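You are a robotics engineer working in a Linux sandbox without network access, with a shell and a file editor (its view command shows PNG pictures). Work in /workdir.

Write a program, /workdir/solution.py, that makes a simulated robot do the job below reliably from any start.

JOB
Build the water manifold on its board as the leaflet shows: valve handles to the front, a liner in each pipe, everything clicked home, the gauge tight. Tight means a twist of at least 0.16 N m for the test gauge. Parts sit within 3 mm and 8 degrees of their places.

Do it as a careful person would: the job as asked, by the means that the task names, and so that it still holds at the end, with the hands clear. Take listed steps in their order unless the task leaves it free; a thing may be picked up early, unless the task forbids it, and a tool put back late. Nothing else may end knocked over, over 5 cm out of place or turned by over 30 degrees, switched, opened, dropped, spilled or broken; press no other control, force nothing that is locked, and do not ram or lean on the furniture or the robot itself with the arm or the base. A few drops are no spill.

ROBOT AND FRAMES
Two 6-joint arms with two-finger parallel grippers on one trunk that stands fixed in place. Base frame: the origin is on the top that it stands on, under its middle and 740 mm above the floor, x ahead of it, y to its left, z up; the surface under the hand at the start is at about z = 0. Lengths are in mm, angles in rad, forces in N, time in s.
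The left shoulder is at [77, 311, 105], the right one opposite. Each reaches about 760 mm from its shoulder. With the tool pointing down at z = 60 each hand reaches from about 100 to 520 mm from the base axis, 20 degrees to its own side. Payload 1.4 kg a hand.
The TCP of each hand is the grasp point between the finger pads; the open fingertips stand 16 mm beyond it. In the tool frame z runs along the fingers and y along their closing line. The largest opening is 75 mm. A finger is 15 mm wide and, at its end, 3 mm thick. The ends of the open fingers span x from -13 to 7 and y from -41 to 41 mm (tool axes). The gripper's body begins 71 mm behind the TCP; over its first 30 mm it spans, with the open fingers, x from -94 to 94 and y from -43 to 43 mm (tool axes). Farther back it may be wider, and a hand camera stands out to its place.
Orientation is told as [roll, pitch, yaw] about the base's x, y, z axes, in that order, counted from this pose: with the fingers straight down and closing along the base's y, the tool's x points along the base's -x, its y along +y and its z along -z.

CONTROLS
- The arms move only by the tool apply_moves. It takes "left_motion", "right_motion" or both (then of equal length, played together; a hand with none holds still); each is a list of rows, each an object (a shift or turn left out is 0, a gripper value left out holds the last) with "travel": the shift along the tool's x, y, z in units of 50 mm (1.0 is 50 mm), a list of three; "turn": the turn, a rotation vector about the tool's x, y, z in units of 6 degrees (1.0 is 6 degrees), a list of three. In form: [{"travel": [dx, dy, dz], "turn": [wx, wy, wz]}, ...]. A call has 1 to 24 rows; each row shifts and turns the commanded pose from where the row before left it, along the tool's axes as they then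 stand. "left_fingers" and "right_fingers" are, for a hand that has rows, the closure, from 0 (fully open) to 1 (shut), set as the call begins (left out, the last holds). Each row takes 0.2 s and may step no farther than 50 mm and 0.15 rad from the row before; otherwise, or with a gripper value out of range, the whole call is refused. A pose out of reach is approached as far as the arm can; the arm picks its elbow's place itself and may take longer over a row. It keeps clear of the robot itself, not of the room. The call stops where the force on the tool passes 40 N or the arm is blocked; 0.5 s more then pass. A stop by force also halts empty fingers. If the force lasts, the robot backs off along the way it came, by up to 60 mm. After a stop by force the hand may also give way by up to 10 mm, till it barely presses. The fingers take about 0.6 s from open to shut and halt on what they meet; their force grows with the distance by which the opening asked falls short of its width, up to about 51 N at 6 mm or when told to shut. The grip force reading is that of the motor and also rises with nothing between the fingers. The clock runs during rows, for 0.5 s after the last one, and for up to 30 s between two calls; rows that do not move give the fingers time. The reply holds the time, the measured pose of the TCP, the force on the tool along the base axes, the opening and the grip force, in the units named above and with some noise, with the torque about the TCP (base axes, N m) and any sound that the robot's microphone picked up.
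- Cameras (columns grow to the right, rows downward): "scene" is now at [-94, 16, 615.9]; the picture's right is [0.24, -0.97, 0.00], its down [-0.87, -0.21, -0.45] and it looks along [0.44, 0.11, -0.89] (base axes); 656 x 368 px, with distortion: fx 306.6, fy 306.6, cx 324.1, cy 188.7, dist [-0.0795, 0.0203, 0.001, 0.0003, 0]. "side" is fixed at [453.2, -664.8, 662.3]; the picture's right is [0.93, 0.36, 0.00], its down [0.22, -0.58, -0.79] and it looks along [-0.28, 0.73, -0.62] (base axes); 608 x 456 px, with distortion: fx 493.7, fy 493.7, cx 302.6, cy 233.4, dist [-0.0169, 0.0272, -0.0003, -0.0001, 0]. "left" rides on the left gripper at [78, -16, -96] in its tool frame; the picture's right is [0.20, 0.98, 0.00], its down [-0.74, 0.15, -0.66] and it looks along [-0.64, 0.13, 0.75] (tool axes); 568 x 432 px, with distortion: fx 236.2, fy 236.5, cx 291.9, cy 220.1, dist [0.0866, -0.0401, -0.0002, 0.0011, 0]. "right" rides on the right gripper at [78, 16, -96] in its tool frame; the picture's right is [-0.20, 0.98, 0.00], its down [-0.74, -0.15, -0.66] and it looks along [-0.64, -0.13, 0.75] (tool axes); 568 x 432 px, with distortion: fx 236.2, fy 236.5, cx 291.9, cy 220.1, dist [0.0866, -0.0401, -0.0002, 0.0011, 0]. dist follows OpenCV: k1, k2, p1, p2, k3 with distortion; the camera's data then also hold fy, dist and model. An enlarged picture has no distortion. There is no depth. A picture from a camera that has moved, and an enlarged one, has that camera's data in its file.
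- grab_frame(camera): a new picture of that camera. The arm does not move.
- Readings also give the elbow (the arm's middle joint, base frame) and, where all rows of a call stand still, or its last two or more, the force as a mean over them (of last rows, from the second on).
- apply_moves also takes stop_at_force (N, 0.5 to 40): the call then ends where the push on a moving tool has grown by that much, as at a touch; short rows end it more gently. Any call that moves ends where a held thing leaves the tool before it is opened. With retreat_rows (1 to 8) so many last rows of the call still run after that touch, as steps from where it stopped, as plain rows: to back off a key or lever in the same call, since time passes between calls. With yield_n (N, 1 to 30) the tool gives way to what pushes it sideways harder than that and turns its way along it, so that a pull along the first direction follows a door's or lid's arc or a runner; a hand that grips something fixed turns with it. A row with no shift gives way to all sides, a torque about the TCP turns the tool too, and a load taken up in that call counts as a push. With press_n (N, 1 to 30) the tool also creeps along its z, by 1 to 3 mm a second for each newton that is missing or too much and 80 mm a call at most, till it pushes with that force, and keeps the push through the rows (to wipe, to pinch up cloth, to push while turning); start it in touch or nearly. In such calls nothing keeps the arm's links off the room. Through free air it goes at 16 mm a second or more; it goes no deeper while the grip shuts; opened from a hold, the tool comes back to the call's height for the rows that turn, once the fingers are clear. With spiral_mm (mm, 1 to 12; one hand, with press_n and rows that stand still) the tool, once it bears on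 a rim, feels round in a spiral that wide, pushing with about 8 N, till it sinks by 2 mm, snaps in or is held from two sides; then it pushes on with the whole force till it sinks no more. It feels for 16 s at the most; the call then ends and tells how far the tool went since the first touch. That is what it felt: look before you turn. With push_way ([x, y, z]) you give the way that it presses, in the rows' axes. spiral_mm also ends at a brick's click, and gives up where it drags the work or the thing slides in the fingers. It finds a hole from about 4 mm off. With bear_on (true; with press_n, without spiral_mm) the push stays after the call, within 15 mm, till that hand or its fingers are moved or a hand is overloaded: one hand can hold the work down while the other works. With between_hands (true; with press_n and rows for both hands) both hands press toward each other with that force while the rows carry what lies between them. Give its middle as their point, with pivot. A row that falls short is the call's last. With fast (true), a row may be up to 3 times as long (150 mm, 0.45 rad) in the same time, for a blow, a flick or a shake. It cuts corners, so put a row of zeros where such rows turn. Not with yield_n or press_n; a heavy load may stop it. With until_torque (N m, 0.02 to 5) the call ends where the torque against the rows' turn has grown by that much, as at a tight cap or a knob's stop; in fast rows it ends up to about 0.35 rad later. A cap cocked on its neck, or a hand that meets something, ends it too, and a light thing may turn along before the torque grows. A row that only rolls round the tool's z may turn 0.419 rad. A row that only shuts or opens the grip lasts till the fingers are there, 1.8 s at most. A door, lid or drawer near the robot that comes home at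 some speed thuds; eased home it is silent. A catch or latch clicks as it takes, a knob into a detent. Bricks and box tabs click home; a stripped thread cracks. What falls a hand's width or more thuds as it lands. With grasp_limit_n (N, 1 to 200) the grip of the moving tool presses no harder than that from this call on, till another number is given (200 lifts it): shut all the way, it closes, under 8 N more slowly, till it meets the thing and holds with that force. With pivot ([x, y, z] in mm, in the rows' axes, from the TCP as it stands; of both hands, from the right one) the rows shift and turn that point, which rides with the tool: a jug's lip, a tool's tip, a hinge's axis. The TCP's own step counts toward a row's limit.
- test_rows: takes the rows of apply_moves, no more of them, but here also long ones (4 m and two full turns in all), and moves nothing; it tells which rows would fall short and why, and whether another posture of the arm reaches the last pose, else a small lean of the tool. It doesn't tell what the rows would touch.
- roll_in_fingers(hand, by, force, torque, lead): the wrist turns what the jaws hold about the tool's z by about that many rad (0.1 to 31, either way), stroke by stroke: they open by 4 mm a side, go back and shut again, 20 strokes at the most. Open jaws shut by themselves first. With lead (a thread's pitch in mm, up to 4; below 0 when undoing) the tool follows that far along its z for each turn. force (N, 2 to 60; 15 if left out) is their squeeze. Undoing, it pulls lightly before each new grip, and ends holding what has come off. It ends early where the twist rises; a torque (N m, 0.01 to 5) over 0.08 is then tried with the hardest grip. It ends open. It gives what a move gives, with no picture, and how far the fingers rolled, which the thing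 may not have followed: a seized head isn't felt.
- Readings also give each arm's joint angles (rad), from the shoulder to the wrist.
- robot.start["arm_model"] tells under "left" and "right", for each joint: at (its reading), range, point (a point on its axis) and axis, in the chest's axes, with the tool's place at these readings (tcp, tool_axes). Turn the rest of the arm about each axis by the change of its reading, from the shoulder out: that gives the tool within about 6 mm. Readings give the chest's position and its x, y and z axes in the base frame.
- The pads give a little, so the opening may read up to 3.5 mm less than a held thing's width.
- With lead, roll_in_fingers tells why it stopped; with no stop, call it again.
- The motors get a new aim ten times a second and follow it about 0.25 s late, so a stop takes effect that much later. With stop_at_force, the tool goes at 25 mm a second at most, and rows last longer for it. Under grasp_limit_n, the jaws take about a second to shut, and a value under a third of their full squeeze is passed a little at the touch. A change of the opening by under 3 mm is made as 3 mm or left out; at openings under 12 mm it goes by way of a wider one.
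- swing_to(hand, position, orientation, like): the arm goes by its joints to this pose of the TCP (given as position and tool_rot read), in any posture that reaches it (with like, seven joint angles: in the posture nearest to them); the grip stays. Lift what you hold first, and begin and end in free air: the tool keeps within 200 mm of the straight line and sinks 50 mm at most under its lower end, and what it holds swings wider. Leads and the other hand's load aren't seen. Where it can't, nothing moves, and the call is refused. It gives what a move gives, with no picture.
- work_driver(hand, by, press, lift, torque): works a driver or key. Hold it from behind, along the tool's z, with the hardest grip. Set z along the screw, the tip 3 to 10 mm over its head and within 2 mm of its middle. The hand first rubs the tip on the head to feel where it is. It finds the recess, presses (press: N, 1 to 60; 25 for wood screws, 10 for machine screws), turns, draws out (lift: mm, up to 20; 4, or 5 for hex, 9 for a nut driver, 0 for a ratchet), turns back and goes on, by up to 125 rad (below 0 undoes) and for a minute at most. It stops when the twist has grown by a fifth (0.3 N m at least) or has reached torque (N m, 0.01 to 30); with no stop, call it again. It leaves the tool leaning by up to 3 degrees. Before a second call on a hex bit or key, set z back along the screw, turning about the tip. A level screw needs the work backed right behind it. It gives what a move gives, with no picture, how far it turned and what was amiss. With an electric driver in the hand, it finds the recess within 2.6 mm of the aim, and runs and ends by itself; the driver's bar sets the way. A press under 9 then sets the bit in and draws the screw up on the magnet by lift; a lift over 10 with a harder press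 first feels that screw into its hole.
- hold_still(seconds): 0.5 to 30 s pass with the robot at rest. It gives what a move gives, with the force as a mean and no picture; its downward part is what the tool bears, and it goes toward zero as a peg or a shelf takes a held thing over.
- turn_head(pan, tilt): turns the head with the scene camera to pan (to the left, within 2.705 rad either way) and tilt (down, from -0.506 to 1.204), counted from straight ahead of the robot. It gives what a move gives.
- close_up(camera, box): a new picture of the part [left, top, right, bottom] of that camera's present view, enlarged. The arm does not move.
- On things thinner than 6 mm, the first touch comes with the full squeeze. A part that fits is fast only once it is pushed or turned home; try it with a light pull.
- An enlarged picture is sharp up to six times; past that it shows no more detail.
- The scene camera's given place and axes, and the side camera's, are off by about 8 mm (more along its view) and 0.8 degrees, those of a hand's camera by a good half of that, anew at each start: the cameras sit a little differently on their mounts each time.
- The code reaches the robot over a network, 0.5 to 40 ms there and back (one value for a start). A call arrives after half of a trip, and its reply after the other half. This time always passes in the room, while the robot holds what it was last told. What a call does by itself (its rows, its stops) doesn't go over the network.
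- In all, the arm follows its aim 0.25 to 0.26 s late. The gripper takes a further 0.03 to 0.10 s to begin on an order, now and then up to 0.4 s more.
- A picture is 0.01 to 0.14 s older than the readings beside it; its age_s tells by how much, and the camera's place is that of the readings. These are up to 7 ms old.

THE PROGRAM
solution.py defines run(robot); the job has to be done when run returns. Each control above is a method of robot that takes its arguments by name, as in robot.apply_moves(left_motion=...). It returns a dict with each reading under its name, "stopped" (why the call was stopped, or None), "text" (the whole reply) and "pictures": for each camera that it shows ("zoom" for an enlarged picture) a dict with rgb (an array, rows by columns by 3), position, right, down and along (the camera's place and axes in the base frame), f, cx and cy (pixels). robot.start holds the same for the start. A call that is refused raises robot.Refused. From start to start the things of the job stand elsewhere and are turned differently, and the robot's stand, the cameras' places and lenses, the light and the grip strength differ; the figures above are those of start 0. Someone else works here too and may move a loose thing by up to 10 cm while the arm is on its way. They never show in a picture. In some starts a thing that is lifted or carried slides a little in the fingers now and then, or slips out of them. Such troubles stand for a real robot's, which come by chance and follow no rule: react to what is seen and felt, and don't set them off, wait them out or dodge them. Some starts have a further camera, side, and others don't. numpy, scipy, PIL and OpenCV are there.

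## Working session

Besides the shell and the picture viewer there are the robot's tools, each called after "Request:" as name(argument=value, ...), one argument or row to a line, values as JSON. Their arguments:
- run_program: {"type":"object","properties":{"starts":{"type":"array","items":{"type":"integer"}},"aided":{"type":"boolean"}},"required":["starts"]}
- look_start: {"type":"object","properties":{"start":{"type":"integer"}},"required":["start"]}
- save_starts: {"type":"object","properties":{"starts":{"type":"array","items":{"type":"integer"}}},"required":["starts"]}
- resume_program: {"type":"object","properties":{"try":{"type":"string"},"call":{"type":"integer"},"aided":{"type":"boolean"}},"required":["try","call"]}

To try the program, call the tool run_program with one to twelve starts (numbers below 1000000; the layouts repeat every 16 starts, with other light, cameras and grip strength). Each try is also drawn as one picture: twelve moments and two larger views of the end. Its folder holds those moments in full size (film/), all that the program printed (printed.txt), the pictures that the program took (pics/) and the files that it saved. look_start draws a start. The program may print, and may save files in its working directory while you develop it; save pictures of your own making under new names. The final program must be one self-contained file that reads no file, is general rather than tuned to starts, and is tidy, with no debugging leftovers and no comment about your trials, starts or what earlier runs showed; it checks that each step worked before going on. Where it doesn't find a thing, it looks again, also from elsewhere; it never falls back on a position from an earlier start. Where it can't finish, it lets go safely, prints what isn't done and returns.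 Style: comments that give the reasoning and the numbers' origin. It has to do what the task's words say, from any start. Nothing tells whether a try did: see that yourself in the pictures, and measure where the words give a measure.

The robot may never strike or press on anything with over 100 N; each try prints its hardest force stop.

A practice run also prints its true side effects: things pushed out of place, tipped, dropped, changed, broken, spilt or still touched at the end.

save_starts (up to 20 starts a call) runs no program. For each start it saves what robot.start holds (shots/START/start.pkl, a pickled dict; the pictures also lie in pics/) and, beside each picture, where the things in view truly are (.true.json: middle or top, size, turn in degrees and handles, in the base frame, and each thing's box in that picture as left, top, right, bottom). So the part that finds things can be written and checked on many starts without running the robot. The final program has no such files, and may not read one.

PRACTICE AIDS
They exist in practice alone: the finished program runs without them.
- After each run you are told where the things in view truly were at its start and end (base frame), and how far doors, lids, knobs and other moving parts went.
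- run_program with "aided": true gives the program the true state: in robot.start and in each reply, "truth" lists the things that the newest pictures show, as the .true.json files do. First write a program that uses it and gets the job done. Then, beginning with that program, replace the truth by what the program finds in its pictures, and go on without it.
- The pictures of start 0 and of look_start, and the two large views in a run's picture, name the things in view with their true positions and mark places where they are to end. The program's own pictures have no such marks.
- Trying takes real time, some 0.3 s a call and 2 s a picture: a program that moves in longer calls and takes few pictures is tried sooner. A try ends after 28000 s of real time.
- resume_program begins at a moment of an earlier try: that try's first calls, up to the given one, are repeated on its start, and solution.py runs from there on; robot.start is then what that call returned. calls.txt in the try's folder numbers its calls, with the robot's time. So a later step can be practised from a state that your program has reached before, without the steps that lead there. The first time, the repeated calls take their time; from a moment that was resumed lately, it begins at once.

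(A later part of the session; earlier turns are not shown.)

View /workdir/runs/059_start222/film.png

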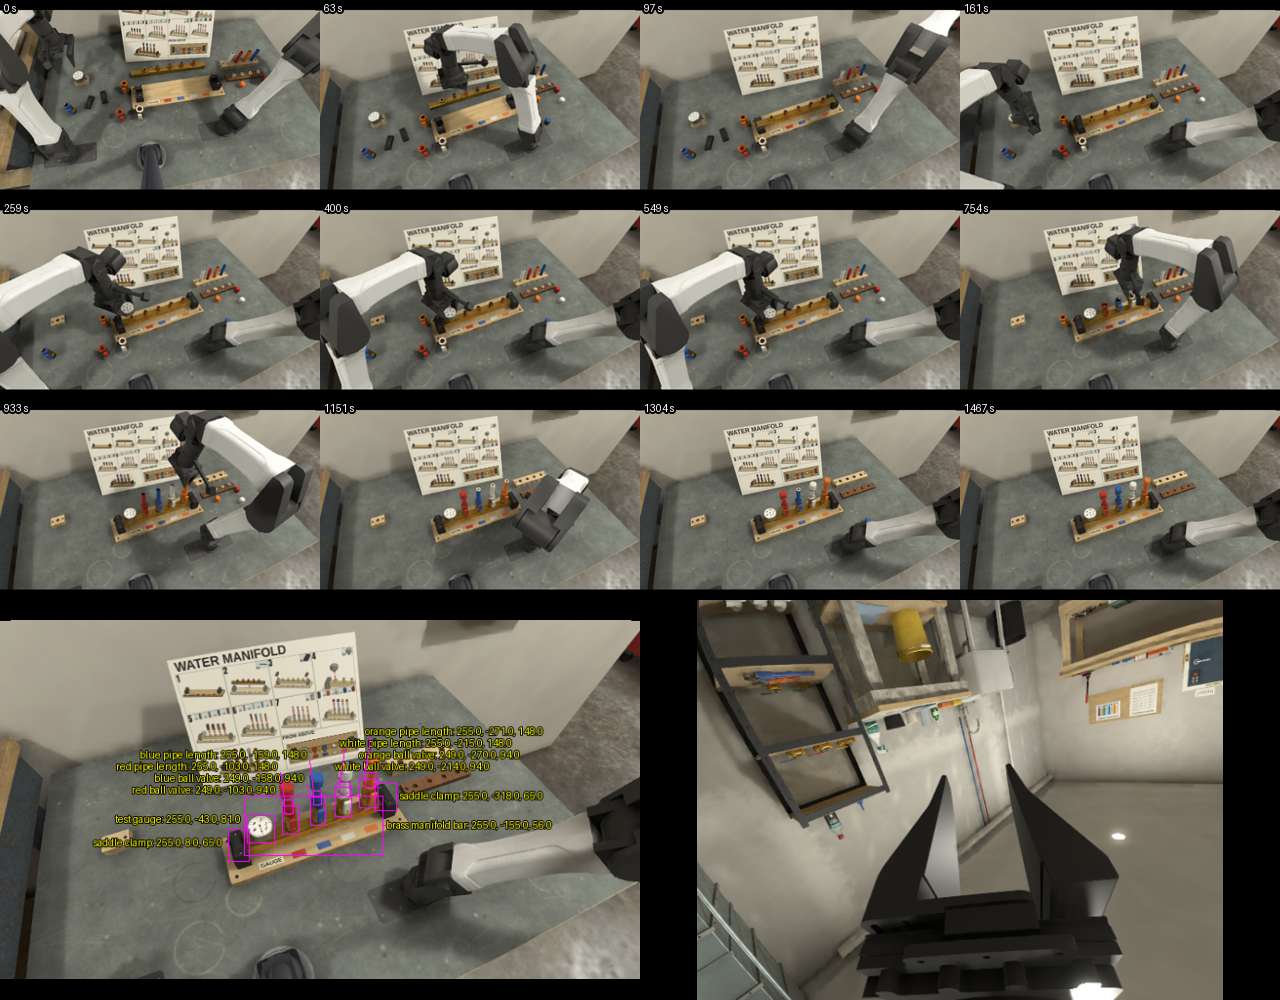

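View /workdir/tmp_a.png

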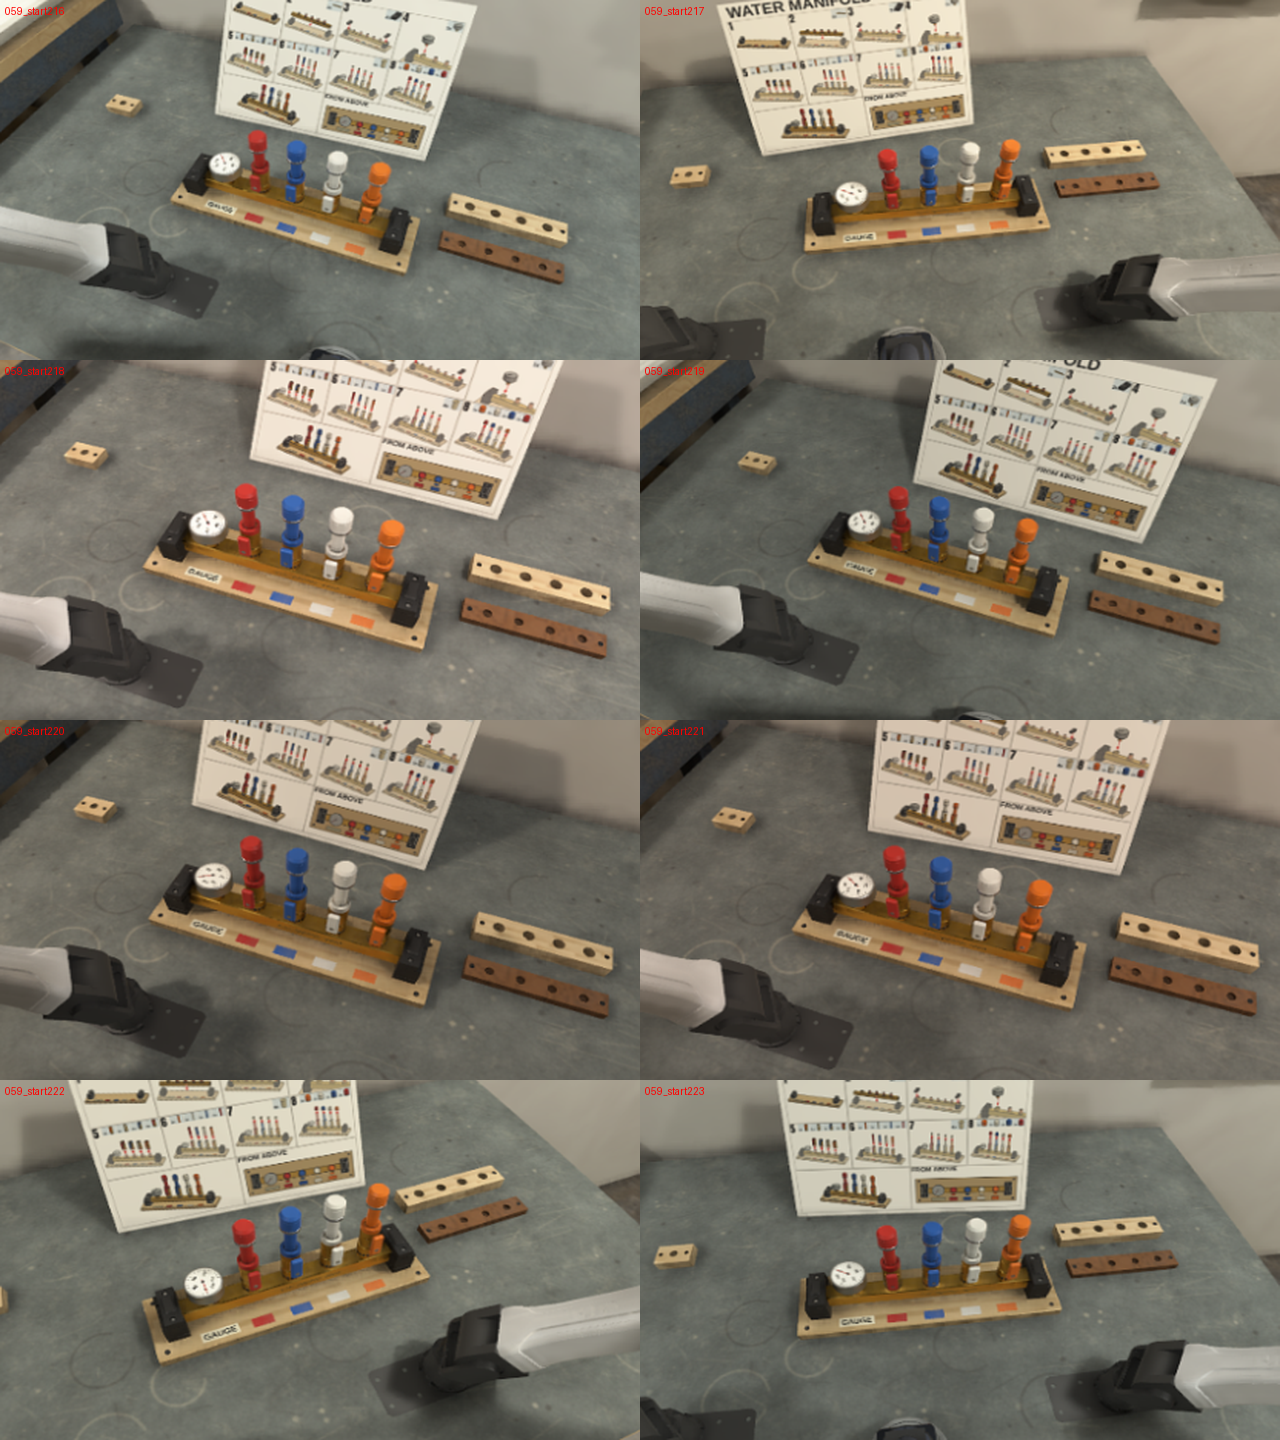

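```bash
cd /workdir && awk '{ $1=""; $2=""; $3=""; print }' runs/059_start222/calls.txt | sort | uniq -c | sort -rn | head -20; grep -n -v -E "apply_moves$|grab_frame$|hold_still$|turn_head$|close_up$" runs/059_start222/calls.txt | head -60; ls runs/059_start222/pics | wc -l; ls runs/059_start222/film
```

```text
    908    apply_moves
    103    grab_frame
     85    close_up
      9    swing_to
      1    turn_head
890:890 1126.3 s swing_to
898:898 1139.7 s swing_to
907:907 1154.0 s swing_to
916:916 1169.3 s swing_to
995:995 1257.4 s swing_to
1003:1003 1270.1 s swing_to
1011:1011 1283.0 s swing_to
1020:1020 1297.2 s swing_to
1067:1067 1413.2 s swing_to
384
00_0s.png
01_63s.png
02_97s.png
03_161s.png
04_259s.png
05_400s.png
06_549s.png
07_754s.png
08_933s.png
09_1151s.png
10_1304s.png
11_1467s.png
```

```bash
cd /workdir && cat src/f_rig.py
```

```text
# ---------------------------------------------------------------------------------------------
# Driving the arms and the cameras
# ---------------------------------------------------------------------------------------------

class Rig:
    """The robot's controls, in terms of joint postures, kept in step with the world."""
    FRICTION = 0.0045   # rad by which a joint stays behind its aim, measured in slow sweeps

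    def __init__(self, robot):
        self.robot, self.world = robot, World()
        self.reply = robot.start
        self.world.note(robot.start)
        self.aim = dict(self.world.q)                       # the posture each arm is told to have
        self.sag = {hand: np.zeros(6) for hand in SIDE}     # how far it stays from that, beyond friction
        self.weight = dict.fromkeys(SIDE, 0.0)              # of what it carries
        self.stopped = set()                                # the arms whose aim is only roughly known
        self.snaps = 0                                      # how often a part was heard to go home
        self.popped = False                                 # whether one was heard to come loose again
        # Most of each first picture is the grey table, which gives the camera's white balance.
        # The lower part of a hand's picture shows the gripper.
        self.table_colour = {camera: np.median(picture['rgb'][:260 if camera in SIDE else None].reshape(-1, 3), 0)
                             for camera, picture in robot.start['pictures'].items()}
        self.lenses = {camera: Lens(picture) for camera, picture in robot.start['pictures'].items()}

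    def call(self, control, **arguments):
        reply = getattr(self.robot, control)(**arguments)
        if 'left_position' in reply:
            self.reply = reply
            self.world.note(reply)
            heard = ' '.join(line for line in reply['text'].splitlines() if line.startswith('heard'))
            self.snaps += 'snap' in heard or 'click' in heard
            self.popped |= 'pop' in heard
            for name, thing in self.world.things.items():
                if thing.slot and thing.parent in SIDE and (
                        self.world.opening[thing.parent] < 6 or 'left the tool' in (reply['stopped'] or '')):
                    self.lose_aim(thing.parent)
                    self.weight[thing.parent], thing.parent = 0.0, None
                    raise Slip(f'the {name} slipped out of the fingers')
        return reply

    def lose_aim(self, hand):
        """After a stop, the arm is aimed at about where it is."""
        self.aim[hand], self.sag[hand] = self.world.q[hand], np.zeros(6)
        self.stopped.add(hand)

    def find_aim(self, hand):
        """Rows count from the aim, so it has to be known exactly: a swing to the present pose sets it."""
        self.stopped.discard(hand)
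        q, reply = self.world.q[hand], self.reply
        self.call('swing_to', hand=hand, position=list(reply[hand + '_position']),
                  orientation=list(reply[hand + '_tool_rot']), like=list(reply[hand + '_joint angles']))
        self.aim[hand], self.sag[hand] = q, np.zeros(6)

    def play(self, hand, postures, opening=None, **options):
        """Sends these postures as rows, split where a step is too long. Tells whether all ran."""
        if opening is not None:
            options[hand + '_fingers'] = float(np.clip(1 - opening / 75, 0, 1))
        rows, aims, last = [], [], self.aim[hand]
        for q in np.clip(postures, JOINT_LOW, JOINT_HIGH):
            step = as_six(inverse(tool_pose(hand, last)) @ tool_pose(hand, q))
            parts = int(max(length(step[:3]) / 46, length(step[3:]) / 0.142)) + 1
            for aim in np.linspace(last, q, parts + 1)[1:]:
                step = as_six(inverse(tool_pose(hand, last)) @ tool_pose(hand, aim))
                rows.append({'travel': (step[:3] / 50).tolist(), 'turn': (step[3:] / (6 * DEG)).tolist()})
                aims.append(aim)
                last = aim
        for first in range(0, len(rows), 24):
            reply = self.call('apply_moves', **{hand + '_motion': rows[first:first + 24]}, **options)
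            self.aim[hand] = aims[first:first + 24][-1]
            if reply['stopped'] or 'out of reach' in reply['text']:
                self.lose_aim(hand)
                return False
        return True

    def leg(self, hand, a, b, pace):
        """Rows for a straight joint move that eases in and out, at most `pace` mm a row."""
        poses = tool_pose(hand, np.linspace(a, b, 12))
        steps = np.array([as_six(step) for step in inverse(poses[:-1]) @ poses[1:]])
        rate = 11 * max(length(steps[:, :3]).max() / pace, length(steps[:, 3:]).max() / 0.14)
        speeds = np.r_[0.4, np.ones(max(0, int(np.ceil(rate - 0.8)))), 0.4]
        return list(a + np.outer(np.cumsum(speeds) / speeds.sum(), b - a))

    def glide(self, hand, postures, pace=44, opening=None):
        rows, last = [], self.aim[hand]
        for q in postures:
            rows += self.leg(hand, last, q, pace)
            last = q
        return self.play(hand, rows + [last], opening)

    def lead(self, hand, q, push=0.0):
        """The aim that holds a posture, with the load, and with a push straight down."""
        return q + self.sag[hand] + give(hand, self.world.true_posture(hand, q), (self.weight[hand] - push) * UP)

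    def travel(self, hand, goal, opening=None, load=None):
        """Goes round all obstacles to a true posture."""
        world = self.world
        if hand in self.stopped:
            self.find_aim(hand)
        route = Room(world, hand).route(world.true_posture(hand), goal, opening or world.opening[hand], load)
        if route is None:
            raise Trouble(f'the {hand} arm has no free way')
        self.sag[hand] = np.clip(self.sag[hand], -0.015, 0.015)
        aims = [self.lead(hand, world.read_for(hand, q)) for q in route]
        if not self.glide(hand, aims, 32 if load else 44, None if load else opening):
            raise Trouble(f'the {hand} arm was stopped on its way')

    def park(self, hand, stance=PARKED):
        if abs(self.aim[hand] - stance).max() > 0.1:
            if 'board' in self.world.frames():
                self.travel(hand, self.world.true_posture(hand, stance))
            else:
                self.glide(hand, [np.r_[yaw, RAISED] for yaw in (self.aim[hand][0], -1.9)] + [PARKED])

    def reach(self, hand, poses):
        true = posture(hand, poses)
        if np.isnan(true).any():
            raise Trouble(f'the {hand} arm does not reach there')
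        return true

    def postures(self, hand, poses):
        """The readings at which the tool truly has these poses."""
        return self.world.read_for(hand, self.reach(hand, poses))

    def follow(self, hand, poses, push=0.0):
        """Takes the tool through true poses, each joint aimed ahead by its friction. Returns their lag."""
        path = self.postures(hand, poses)
        ways = path - np.vstack([self.world.q[hand]] * 3 + [path])[:-3]
        if not self.play(hand, self.lead(hand, path, push) + self.FRICTION * np.clip(ways / 0.004, -1, 1)):
            raise Trouble(f'the {hand} arm was stopped')
        return path[-1] - self.world.q[hand]

    def steer(self, hand, pose, pace=15, free=True):
        """Moves the tool in a straight line. In free air, what it misses by is learned as sag."""
        before, start = self.world.q[hand], self.world.pose(hand)
        step = as_six(inverse(start) @ pose)
        n = int(max(length(step[:3]) / pace, length(step[3:]) / 0.1)) + 1
        shares = np.r_[np.arange(1, n), n - 0.3, n] / n if n > 1 else [1.0]
        lag = self.follow(hand, np.array([start @ nudge(step * share) for share in shares]))
        if free:
            self.sag[hand] += np.where(abs(self.world.q[hand] - before) > 0.005, 0.7, 0.3) * lag

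    def servo(self, hand, pose, within, points=np.zeros((1, 3)), pace=15):
        """Steers until these points of the tool are so near their places sideways, and nearly so in height."""
        for _ in range(5):
            self.steer(hand, pose, pace)
            miss = carry(self.world.pose(hand), points) - carry(pose, points)
            if length(miss[:, :2]).max() < within and abs(miss[:, 2]).max() < 1 + within:
                break
        return miss

    def set_fingers(self, hand, opening, squeeze=200):
        self.play(hand, [self.aim[hand]], opening, grasp_limit_n=squeeze)
        return self.world.opening[hand]

    def press(self, hand, pose, snaps):
        """Pushes down toward a pose in steps of 5 N till more snaps than so many are heard, and eases off."""
        q, push = self.postures(hand, pose), 0
        # The robot itself stops at a reading of 40 N, so the last steps are smaller.
        while self.snaps <= snaps and push < 60 and length(self.reply[hand + '_force']) < 38.5:
            step = 5 if length(self.reply[hand + '_force']) < 32 else 2
            push += step
            if not self.play(hand, [self.lead(hand, q, push - step / 2), self.lead(hand, q, push)]):
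                return
        self.play(hand, [self.lead(hand, q, rest) for rest in np.linspace(push, 1.5, 5)[1:]])

    def view(self, camera, picture=None):
        """A new picture, or the given one, ready for matching."""
        picture = picture or self.call('grab_frame', camera=camera)['pictures'][camera]
        self.world.age()
        if camera == 'scene':
            axes, _, back = np.linalg.svd(np.array([picture['right'], picture['down'], picture['along']], float).T)
            self.world.head = shift(*picture['position'])
            self.world.head[:3, :3] = axes @ back
        return View(camera, picture, self.table_colour[camera])

    def box(self, camera, points):
        """The part of a camera's view in which these points lie."""
        lens = self.lenses[camera]
        pixels = lens.pixels(carry(inverse(self.world.pose(camera + ' camera')), points))
        low, high = np.clip(pixels.min(0), 0, lens.size), np.clip(pixels.max(0), 0, lens.size)
        half = lens.size / 2 * np.clip(((high - low) / lens.size).max(), 1 / 6, 1)
        middle = np.clip((low + high) / 2, half, lens.size - half)
        return np.r_[middle - half, middle + half].tolist()

    def enlarged(self, camera, box):
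        reply = self.call('close_up', camera=camera, box=box)
        self.world.age()
        return View(camera, reply['pictures']['zoom'], self.table_colour[camera])
```

```bash
cd /workdir && cat src/c_kin.py && cat src/e_room.py
```

```text
# ---------------------------------------------------------------------------------------------
# Kinematics. Link lengths and ranges are those of robot.start['arm_model'].
# ---------------------------------------------------------------------------------------------

SIDE = {'left': -1, 'right': 1}
JOINT_LOW = np.array([-2.583, -1.536, 0.035, -1.536, 0.035, -2.059])
JOINT_HIGH = np.array([3.019, 2.059, 3.054, 1.536, 3.107, 2.059])
WRIST_TO_TCP = spin(1, np.pi / 2) @ shift(44, 0, 166.3)
FOREARM, FOREARM_BEND = np.hypot(245, 60), np.arctan2(60, 245)
FINGERS_DOWN = spin(1, np.pi)
STIFFNESS = np.array([80e3, 80e3, 80e3, 10e3, 10e3, 10e3])     # N mm per rad, measured by pressing


def arm_base(hand):
    return shift(60, -300 * SIDE[hand])


def links(hand, q):
    """The frames of the six links and of the tool, for one posture or a stack of them."""
    side = SIDE[hand]
    turret = arm_base(hand) @ spin(2, side * q[..., 0])
    upper = turret @ shift(20, 0, 105) @ spin(1, q[..., 1])
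    fore = upper @ shift(0, 0, 264) @ spin(1, q[..., 2] - np.pi / 2)
    wrist = fore @ shift(245, 0, 60) @ spin(1, q[..., 3])
    fork = wrist @ shift(74) @ spin(2, side * (np.pi / 2 - q[..., 4]))
    flange = fork @ spin(0, side * q[..., 5])
    return turret, upper, fore, wrist, fork, flange, flange @ WRIST_TO_TCP


def tool_pose(hand, q):
    return links(hand, q)[-1]


def jacobian(hand, q, point=np.zeros(3)):
    """How the tool moves and turns at a point for each joint: six twists, as columns."""
    side, frames = SIDE[hand], links(hand, q)[:6]
    axes = np.stack([sign * pose[..., :3, axis] for pose, axis, sign
                     in zip(frames, (2, 1, 1, 1, 2, 0), (side, 1, 1, 1, -side, side))], -1)
    levers = point[..., None] - np.stack([pose[..., :3, 3] for pose in frames], -1)
    return np.concatenate([np.cross(axes, levers, axis=-2), axes], -2)


def give(hand, q, force):
    """How far beyond a posture the joints must be aimed for the TCP to exert a force."""
    return force @ jacobian(hand, q, tool_pose(hand, q)[..., :3, 3])[..., :3, :] / STIFFNESS


def posture(hand, pose):
    """The joint angles for a tool pose or a stack of them, elbow up; NaN beyond the arm's length."""
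    side = SIDE[hand]
    flange = inverse(arm_base(hand)) @ pose @ inverse(WRIST_TO_TCP)
    x, y, z = np.moveaxis(flange[..., :3, 3], -1, 0)
    yaw = np.arctan2(y, x)
    rot = spin(2, -yaw) @ flange
    dip = np.arctan2(-rot[..., 2, 0], rot[..., 0, 0])
    dip = wrap(dip - np.pi / 2) + np.pi / 2
    out, up = np.hypot(x, y) - 20 - 74 * np.cos(dip), z - 105 + 74 * np.sin(dip)
    cosine = (out ** 2 + up ** 2 - 264 ** 2 - FOREARM ** 2) / (2 * 264 * FOREARM)
    bend = np.arccos(np.where(abs(cosine) <= 1, cosine, np.nan))
    shoulder = np.arctan2(out, up) - np.arctan2(FOREARM * np.sin(bend), 264 + FOREARM * cosine)
    elbow = bend + FOREARM_BEND
    return np.stack([side * yaw, shoulder, elbow, dip + np.pi / 2 - shoulder - elbow,
                     np.pi / 2 - side * np.arcsin(np.clip(rot[..., 1, 0], -1, 1)),
                     side * np.arctan2(-rot[..., 1, 2], rot[..., 1, 1])], -1)


def joint_room(q):
    """How far a posture is from the nearest joint limit or from the stretched elbow."""
    room = np.minimum(np.minimum(q - JOINT_LOW, JOINT_HIGH - q).min(-1), (q[..., 2] - FOREARM_BEND) / 3)
    return np.nan_to_num(room, nan=-1.0)


def weight_torques(hand, q):
    """The joints' load (N m) from about 1 kg each at the elbow, the wrist and the palm."""
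    frames, twists = links(hand, q), jacobian(hand, q)
    torques = np.zeros(q.shape)
    for joints, pose in ((2, frames[2]), (3, frames[3]), (6, frames[6] @ shift(-44, 0, -100))):
        rise = twists[..., 2, :] + twists[..., 3, :] * pose[..., 1, 3:] - twists[..., 4, :] * pose[..., 0, 3:]
        torques[..., :joints] -= 0.01 * rise[..., :joints]
    return torques


def read_posture(reply, hand):
    """The posture from the tool's reading, which has finer steps than the joints' own."""
    roll, pitch, yaw = reply[hand + '_tool_rot']
    pose = shift(*reply[hand + '_position']) @ spin(2, yaw) @ spin(1, pitch) @ spin(0, roll) @ FINGERS_DOWN
    fine, coarse = posture(hand, pose), np.delete(reply[hand + '_joint angles'], 2)
    return fine if np.all(abs(fine - coarse) < 0.02) else coarse


# ---------------------------------------------------------------------------------------------
# Keeping clear of things
# ---------------------------------------------------------------------------------------------

# Postures: raised above everything, and peering down beside the shoulder (both at any turn of the
# shoulder); and leaning out to the back, where the arm hides next to nothing from the head.
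RAISED = np.array([-0.1, 1.3, 0.9, np.pi / 2, 0.0])
PEERING = np.array([-0.1, 1.95, 1.45, np.pi / 2, 0.0])
PARKED = np.array([-2.25, 0.6, 0.7, 0.55, np.pi / 2, 0.0])


class Room:
    """The height of all that stands on the table, as one arm has to keep clear of it."""
    CELL = 2.0
    CORNER = np.array([-560.0, -1000.0])
    WIDENINGS = np.array([0, 2, 4, 6, 10, 14, 20, 28])
    LOOSE_TOP = 66.0    # of the tallest loose thing, which someone may have put anywhere

    def __init__(self, world, hand, without=()):
        self.world, self.hand = world, hand
        frames = world.frames()
        solids = [carry(frames[name][0], solid.corners) for name, thing in world.things.items()
                  if name in frames and name not in without and thing.parent not in (hand, *without[1:])
                  for solid in thing.shape.solids]
        for arm in set(SIDE) - {hand, *without}:
            poses = links(arm, world.true_posture(arm))
            solids += [carry(poses[link], shape.corners()) for link, shape in world.body[arm]]
        # The head's mast with its foot, and the other shoulder, with the room that the robot keeps round them.
        solids += [56 * circle(12) + [0, 0, 70], np.array([(x, y, 900.0) for x in (-220, 30) for y in (-42, 42)]),
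                   70 * circle(12) + arm_base(hand)[:3, 3] * [1, -1, 0] + 220 * UP]
        heights = np.zeros((1000, 600), np.float32)
        for corners in sorted(solids, key=lambda c: c[:, 2].max()):
            outline = cv2.convexHull(np.int32((corners[:, :2] - self.CORNER) / self.CELL * 16))
            cv2.fillConvexPoly(heights, outline, float(corners[:, 2].max()), shift=4)
        # Beyond the job's own area and the arm's foot there is the wall ahead, and higher furniture to the sides.
        x, y = (self.CORNER[i] + self.CELL * np.arange(n) for i, n in enumerate(heights.shape[::-1]))
        from_foot = np.hypot(x - arm_base(hand)[0, 3], y[:, None] - arm_base(hand)[1, 3])
        aside = (abs(y[:, None] - frames['board'][0][1, 3]) > 590) & (from_foot > 200)
        heights[aside] = np.maximum(heights[aside], 230)
        heights[:, x > 600] = 900
        layers = [heights]
        for more in np.diff(self.WIDENINGS):
            size = int(2 * more / self.CELL) + 1
            layers.append(cv2.dilate(layers[-1], cv2.getStructuringElement(cv2.MORPH_ELLIPSE, (size, size))))
        self.heights = np.stack(layers, -1).reshape(-1, len(layers))

    def cells(self, points):
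        cell = np.clip(np.rint((points[..., :2] - self.CORNER) / self.CELL).astype(int), 0, [599, 999])
        return cell[..., 1] * 600 + cell[..., 0]

    def tops(self, points):
        return self.heights[self.cells(points), 0]

    def gaps(self, points, floor=0.0):
        """How far points are from anything, up to the last widening; below 0 inside it."""
        cell = self.cells(points)
        gaps = np.full(cell.shape, float(self.WIDENINGS[-1]))
        near = points[..., 2] < self.heights[cell, -1] + self.WIDENINGS[-1]
        gaps[near] = np.minimum(points[near][:, 2:] - self.heights[cell[near]], self.WIDENINGS + 1).max(-1)
        return np.minimum(gaps, points[..., 2] - floor)

    def clearance(self, q, opening, load=None, floor=0.0):
        """For each true posture, the least gap at the fingertips and that at all the rest.

        The load is a held shape with its pose in the tool; it counts with the fingertips.
        """
        poses = links(self.hand, q)
        fingers = np.vstack([self.world.things[f'{self.hand} finger {sign}'].shape.skin(9)
                             + [0, sign * opening / 2, 0] for sign in (-1, 1)])
        tips = fingers[fingers[:, 2] > -16]
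        if load:
            tips = np.vstack([tips, carry(load[1], load[0].skin(12))])
        rest = [carry(poses[6], fingers[fingers[:, 2] <= -16])]
        rest += [carry(poses[link], shape.skin(16 if link == 6 else 26))
                 for link, shape in self.world.body[self.hand] if link > 2]
        gaps = self.gaps(np.concatenate(rest, 1), floor).min(1)
        # The hand against its own arm's foot, shoulder and upper arm, taken as rods with round ends.
        # The robot checks this itself, by its readings.
        near = length(poses[6][:, :2, 3] - arm_base(self.hand)[:2, 3]) < 280
        read = links(self.hand, self.world.read_for(self.hand, q[near]))
        guarded = np.vstack([tips, fingers, self.world.guarded[self.hand].skin(14)])
        for link, top, radius in ((0, 105, 35), (1, 48, 46), (1, 264, 38)):
            own = carry(inverse(read[link]) @ read[6], guarded)
            own[..., 2] -= np.clip(own[..., 2], 0, top)
            gaps[near] = np.minimum(gaps[near], length(own).min(1) - radius)
        for link, shape in self.world.body[self.hand][:2]:
            points = carry(poses[link], shape.skin(26))
            away = length(points[..., :2] - arm_base(self.hand)[:2, 3]) > 95
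            gaps = np.minimum(gaps, self.gaps(points).min(1, where=away, initial=99))
        return self.gaps(carry(poses[6], tips), floor).min(1), gaps

    def route(self, start, goal, opening, load=None):
        """Postures that lead from start to goal in straight joint moves, or None.

        A moving arm strays by a centimetre or so, hence 18 mm of room, less only near the ends.
        """
        def gap(q):
            # Rows are poses of the tool, which leave the shoulder's turn open with the wrist right over it.
            turret, *_, flange, _ = links(self.hand, q)
            return np.min([*self.clearance(q, opening, load, self.LOOSE_TOP), (inverse(turret) @ flange)[:, 0, 3] - 70], 0)

        ends = np.array([start, goal])
        end_points, end_gaps = tool_pose(self.hand, ends)[:, :3, 3], gap(ends)

        def free(a, b):
            q = np.linspace(a, b, int(abs(b - a).max() / 0.025) + 2)
            from_ends = length(tool_pose(self.hand, q)[:, None, :3, 3] - end_points)
            return np.all(gap(q) >= np.minimum(18, (end_gaps - 2.5 + 0.2 * from_ends).min(1)))

        if free(start, goal):
            return [goal]
        random = self.world.random
        for stray in (0.15, 0.3, 0.6, 0.3, 0.6):
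            # Leaning the upper arm back and opening the elbow and the wrist all raise the hand.
            nodes = start + np.clip(random.uniform(-0.5, 1.5, (60, 1)), 0, 1) * (goal - start)
            nodes += stray * (0.6 * random.normal(size=(60, 6)) - [0, 1, 0.5, 0.7, 0, 0] * random.uniform(0, 2, (60, 1)))
            nodes[:3] = [np.r_[yaw, RAISED] for yaw in (*ends[:, 0], -1.9)]
            usable = (joint_room(nodes) > 0.05) & (abs(nodes[:, 4] - np.pi / 2) < 1.3) & (gap(nodes) >= 20)
            nodes = np.vstack([ends, nodes[usable]])
            costs = length((nodes[:, None] - nodes) * [1, 1, 1, 0.6, 0.5, 0.3]) + 0.05
            checked = set()
            for _ in range(80):
                before = dijkstra(costs, indices=1, return_predecessors=True)[1]
                if before[0] < 0:
                    break
                path = [0]
                while path[-1] != 1:
                    path.append(before[path[-1]])
                for leg in zip(path, path[1:]):
                    if leg not in checked and not free(*nodes[list(leg)]):
                        costs[leg] = costs[leg[::-1]] = 0
                        break
                    checked.add(leg)
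                else:
                    return list(nodes[path[1:]])
        return None
```

```bash
cd /workdir && sed -n 835,1106p runs/059_start222/calls.txt | awk '{printf "%s:%s:%s ", $1,$2,substr($4,1,2)} END{print ""}'; ls runs/059_start222/pics | grep png | tail -n 70 | tr '\n' ' '
```

```text
835:1053.6:ap 836:1054.7:ap 837:1055.5:ap 838:1055.5:cl 839:1059.4:ap 840:1059.4:gr 841:1060.9:ap 842:1062.4:ap 843:1063.5:ap 844:1064.4:ap 845:1065.4:ap 846:1067.7:ap 847:1073.3:ap 848:1073.3:gr 849:1074.4:cl 850:1078.0:ap 851:1078.0:gr 852:1078.7:cl 853:1080.8:ap 854:1082.3:ap 855:1083.4:ap 856:1084.4:ap 857:1085.7:ap 858:1087.0:ap 859:1087.0:cl 860:1092.5:ap 861:1092.5:gr 862:1094.4:ap 863:1095.1:ap 864:1095.1:cl 865:1095.5:cl 866:1096.7:ap 867:1098.0:ap 868:1099.1:ap 869:1099.1:cl 870:1100.7:ap 871:1102.0:ap 872:1103.2:ap 873:1104.1:ap 874:1105.1:ap 875:1106.1:ap 876:1107.0:ap 877:1108.0:ap 878:1109.3:ap 879:1110.2:ap 880:1111.2:ap 881:1112.3:ap 882:1113.4:ap 883:1113.5:cl 884:1119.3:ap 885:1119.3:gr 886:1121.1:ap 887:1122.6:ap 888:1123.3:ap 889:1125.3:ap 890:1126.3:sw 891:1131.1:ap 892:1131.1:gr 893:1133.1:ap 894:1134.7:ap 895:1135.6:ap 896:1136.3:ap 897:1138.7:ap 898:1139.7:sw 899:1145.6:ap 900:1146.3:ap 901:1146.3:gr 902:1147.8:ap 903:1149.1:ap 904:1149.9:ap 905:1150.6:ap 906:1153.0:ap 907:1154.0:sw 908:1160.2:ap 909:1161.9:ap 910:1161.9:gr 911:1163.4:ap 912:1164.7:ap 913:1165.4:ap 914:1166.1:ap 915:1168.4:ap 916:1169.3:sw 917:1173.1:ap 918:1173.1:gr 919:1174.4:ap 920:1175.9:ap 921:1177.0:ap 922:1177.9:ap 923:1179.3:ap 924:1180.6:ap 925:1180.6:cl 926:1185.6:ap 927:1185.6:gr 928:1187.3:ap 929:1187.4:cl 930:1187.6:cl 931:1188.7:ap 932:1189.5:ap 933:1190.2:ap 934:1191.3:ap 935:1192.5:ap 936:1192.5:cl 937:1194.0:ap 938:1195.1:ap 939:1196.2:ap 940:1197.2:ap 941:1198.1:ap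 942:1199.0:ap 943:1200.0:ap 944:1200.9:ap 945:1201.8:ap 946:1203.1:ap 947:1204.0:ap 948:1205.0:ap 949:1206.1:ap 950:1207.2:ap 951:1207.2:cl 952:1211.3:ap 953:1211.3:gr 954:1212.6:ap 955:1213.9:ap 956:1215.1:ap 957:1216.0:ap 958:1217.3:ap 959:1218.6:ap 960:1218.6:cl 961:1222.3:ap 962:1222.3:gr 963:1224.0:ap 964:1224.0:cl 965:1224.3:cl 966:1225.4:ap 967:1226.2:ap 968:1226.9:ap 969:1227.6:ap 970:1228.4:ap 971:1229.5:ap 972:1230.6:ap 973:1230.6:cl 974:1232.1:ap 975:1233.3:ap 976:1234.4:ap 977:1235.4:ap 978:1236.3:ap 979:1237.2:ap 980:1238.1:ap 981:1239.0:ap 982:1240.6:ap 983:1241.5:ap 984:1242.4:ap 985:1243.5:ap 986:1244.7:ap 987:1244.7:cl 988:1249.8:ap 989:1249.8:gr 990:1251.4:ap 991:1252.9:ap 992:1253.6:ap 993:1254.3:ap 994:1256.5:ap 995:1257.4:sw 996:1262.0:ap 997:1262.0:gr 998:1264.0:ap 999:1265.5:ap 1000:1266.3:ap 1001:1267.0:ap 1002:1269.2:ap 1003:1270.1:sw 1004:1275.6:ap 1005:1275.6:gr 1006:1276.9:ap 1007:1278.4:ap 1008:1279.2:ap 1009:1279.9:ap 1010:1282.0:ap 1011:1283.0:sw 1012:1288.7:ap 1013:1289.8:ap 1014:1289.9:gr 1015:1291.4:ap 1016:1292.7:ap 1017:1293.6:ap 1018:1294.3:ap 1019:1296.5:ap 1020:1297.2:sw 1021:1302.6:ap 1022:1303.7:ap 1023:1303.8:gr 1024:1303.9:cl 1025:1303.9:cl 1026:1303.9:cl 1027:1303.9:cl 1028:1304.0:cl 1029:1304.0:cl 1030:1318.0:ap 1031:1318.0:gr 1032:1321.4:ap 1033:1321.4:gr 1034:1327.9:ap 1035:1329.2:ap 1036:1335.4:ap 1037:1339.3:ap 1038:1339.3:gr 1039:1342.0:ap 1040:1342.0:gr 1041:1348.9:ap 1042:1353.3:ap 1043:1359.6:ap 1044:1364.9:ap 1045:1364.9:gr 1046:1371.9:ap 1047:1377.2:ap 1048:1377.9:ap 1049:1377.9:gr 1050:1378.0:cl 1051:1378.0:cl 1052:1378.1:cl 1053:1378.1:cl 1054:1378.1:cl 1055:1378.1:cl 1056:1392.7:ap 1057:1392.7:gr 1058:1398.6:ap 1059:1404.0:ap 1060:1404.0:gr 1061:1404.7:cl 1062:1407.2:ap 1063:1408.5:ap 1064:1409.2:ap 1065:1409.9:ap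 1066:1412.3:ap 1067:1413.2:sw 1068:1417.4:ap 1069:1417.4:gr 1070:1418.1:cl 1071:1420.2:ap 1072:1421.7:ap 1073:1422.8:ap 1074:1423.8:ap 1075:1425.1:ap 1076:1426.6:ap 1077:1426.6:cl 1078:1432.5:ap 1079:1435.4:ap 1080:1435.4:gr 1081:1437.3:ap 1082:1437.3:cl 1083:1437.7:cl 1084:1438.5:ap 1085:1439.2:ap 1086:1440.0:ap 1087:1440.7:ap 1088:1441.4:ap 1089:1442.6:ap 1090:1443.7:ap 1091:1443.7:cl 1092:1445.2:ap 1093:1446.4:ap 1094:1447.5:ap 1095:1448.5:ap 1096:1449.5:ap 1097:1450.5:ap 1098:1451.4:ap 1099:1452.7:ap 1100:1453.6:ap 1101:1454.5:ap 1102:1455.7:ap 1103:1456.8:ap 1104:1456.8:cl 1105:1462.5:ap 1106:1467.2:ap 
688_zoom.png 689_zoom.png 694_zoom.png 709_zoom.png 711_right.png 718_zoom.png 721_right.png 725_zoom.png 726_zoom.png 733_zoom.png 745_zoom.png 747_right.png 755_zoom.png 757_right.png 759_zoom.png 760_zoom.png 764_zoom.png 779_zoom.png 781_right.png 789_zoom.png 791_right.png 793_zoom.png 794_zoom.png 798_zoom.png 804_zoom.png 806_right.png 813_zoom.png 816_right.png 818_zoom.png 819_zoom.png 824_zoom.png 830_zoom.png 832_right.png 840_zoom.png 842_right.png 844_zoom.png 845_zoom.png 851_zoom.png 857_zoom.png 859_right.png 870_zoom.png 872_right.png 874_zoom.png 875_zoom.png 879_zoom.png 881_zoom.png 882_zoom.png 886_zoom.png 892_zoom.png 894_right.png 902_right.png 903_zoom.png 905_right.png 906_zoom.png 913_zoom.png 916_right.png 919_zoom.png 920_zoom.png 924_zoom.png 938_zoom.png 940_right.png 947_right.png 956_right.png 966_right.png 974_right.png 981_zoom.png 983_right.png 985_zoom.png 986_zoom.png 992_zoom.png 
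```

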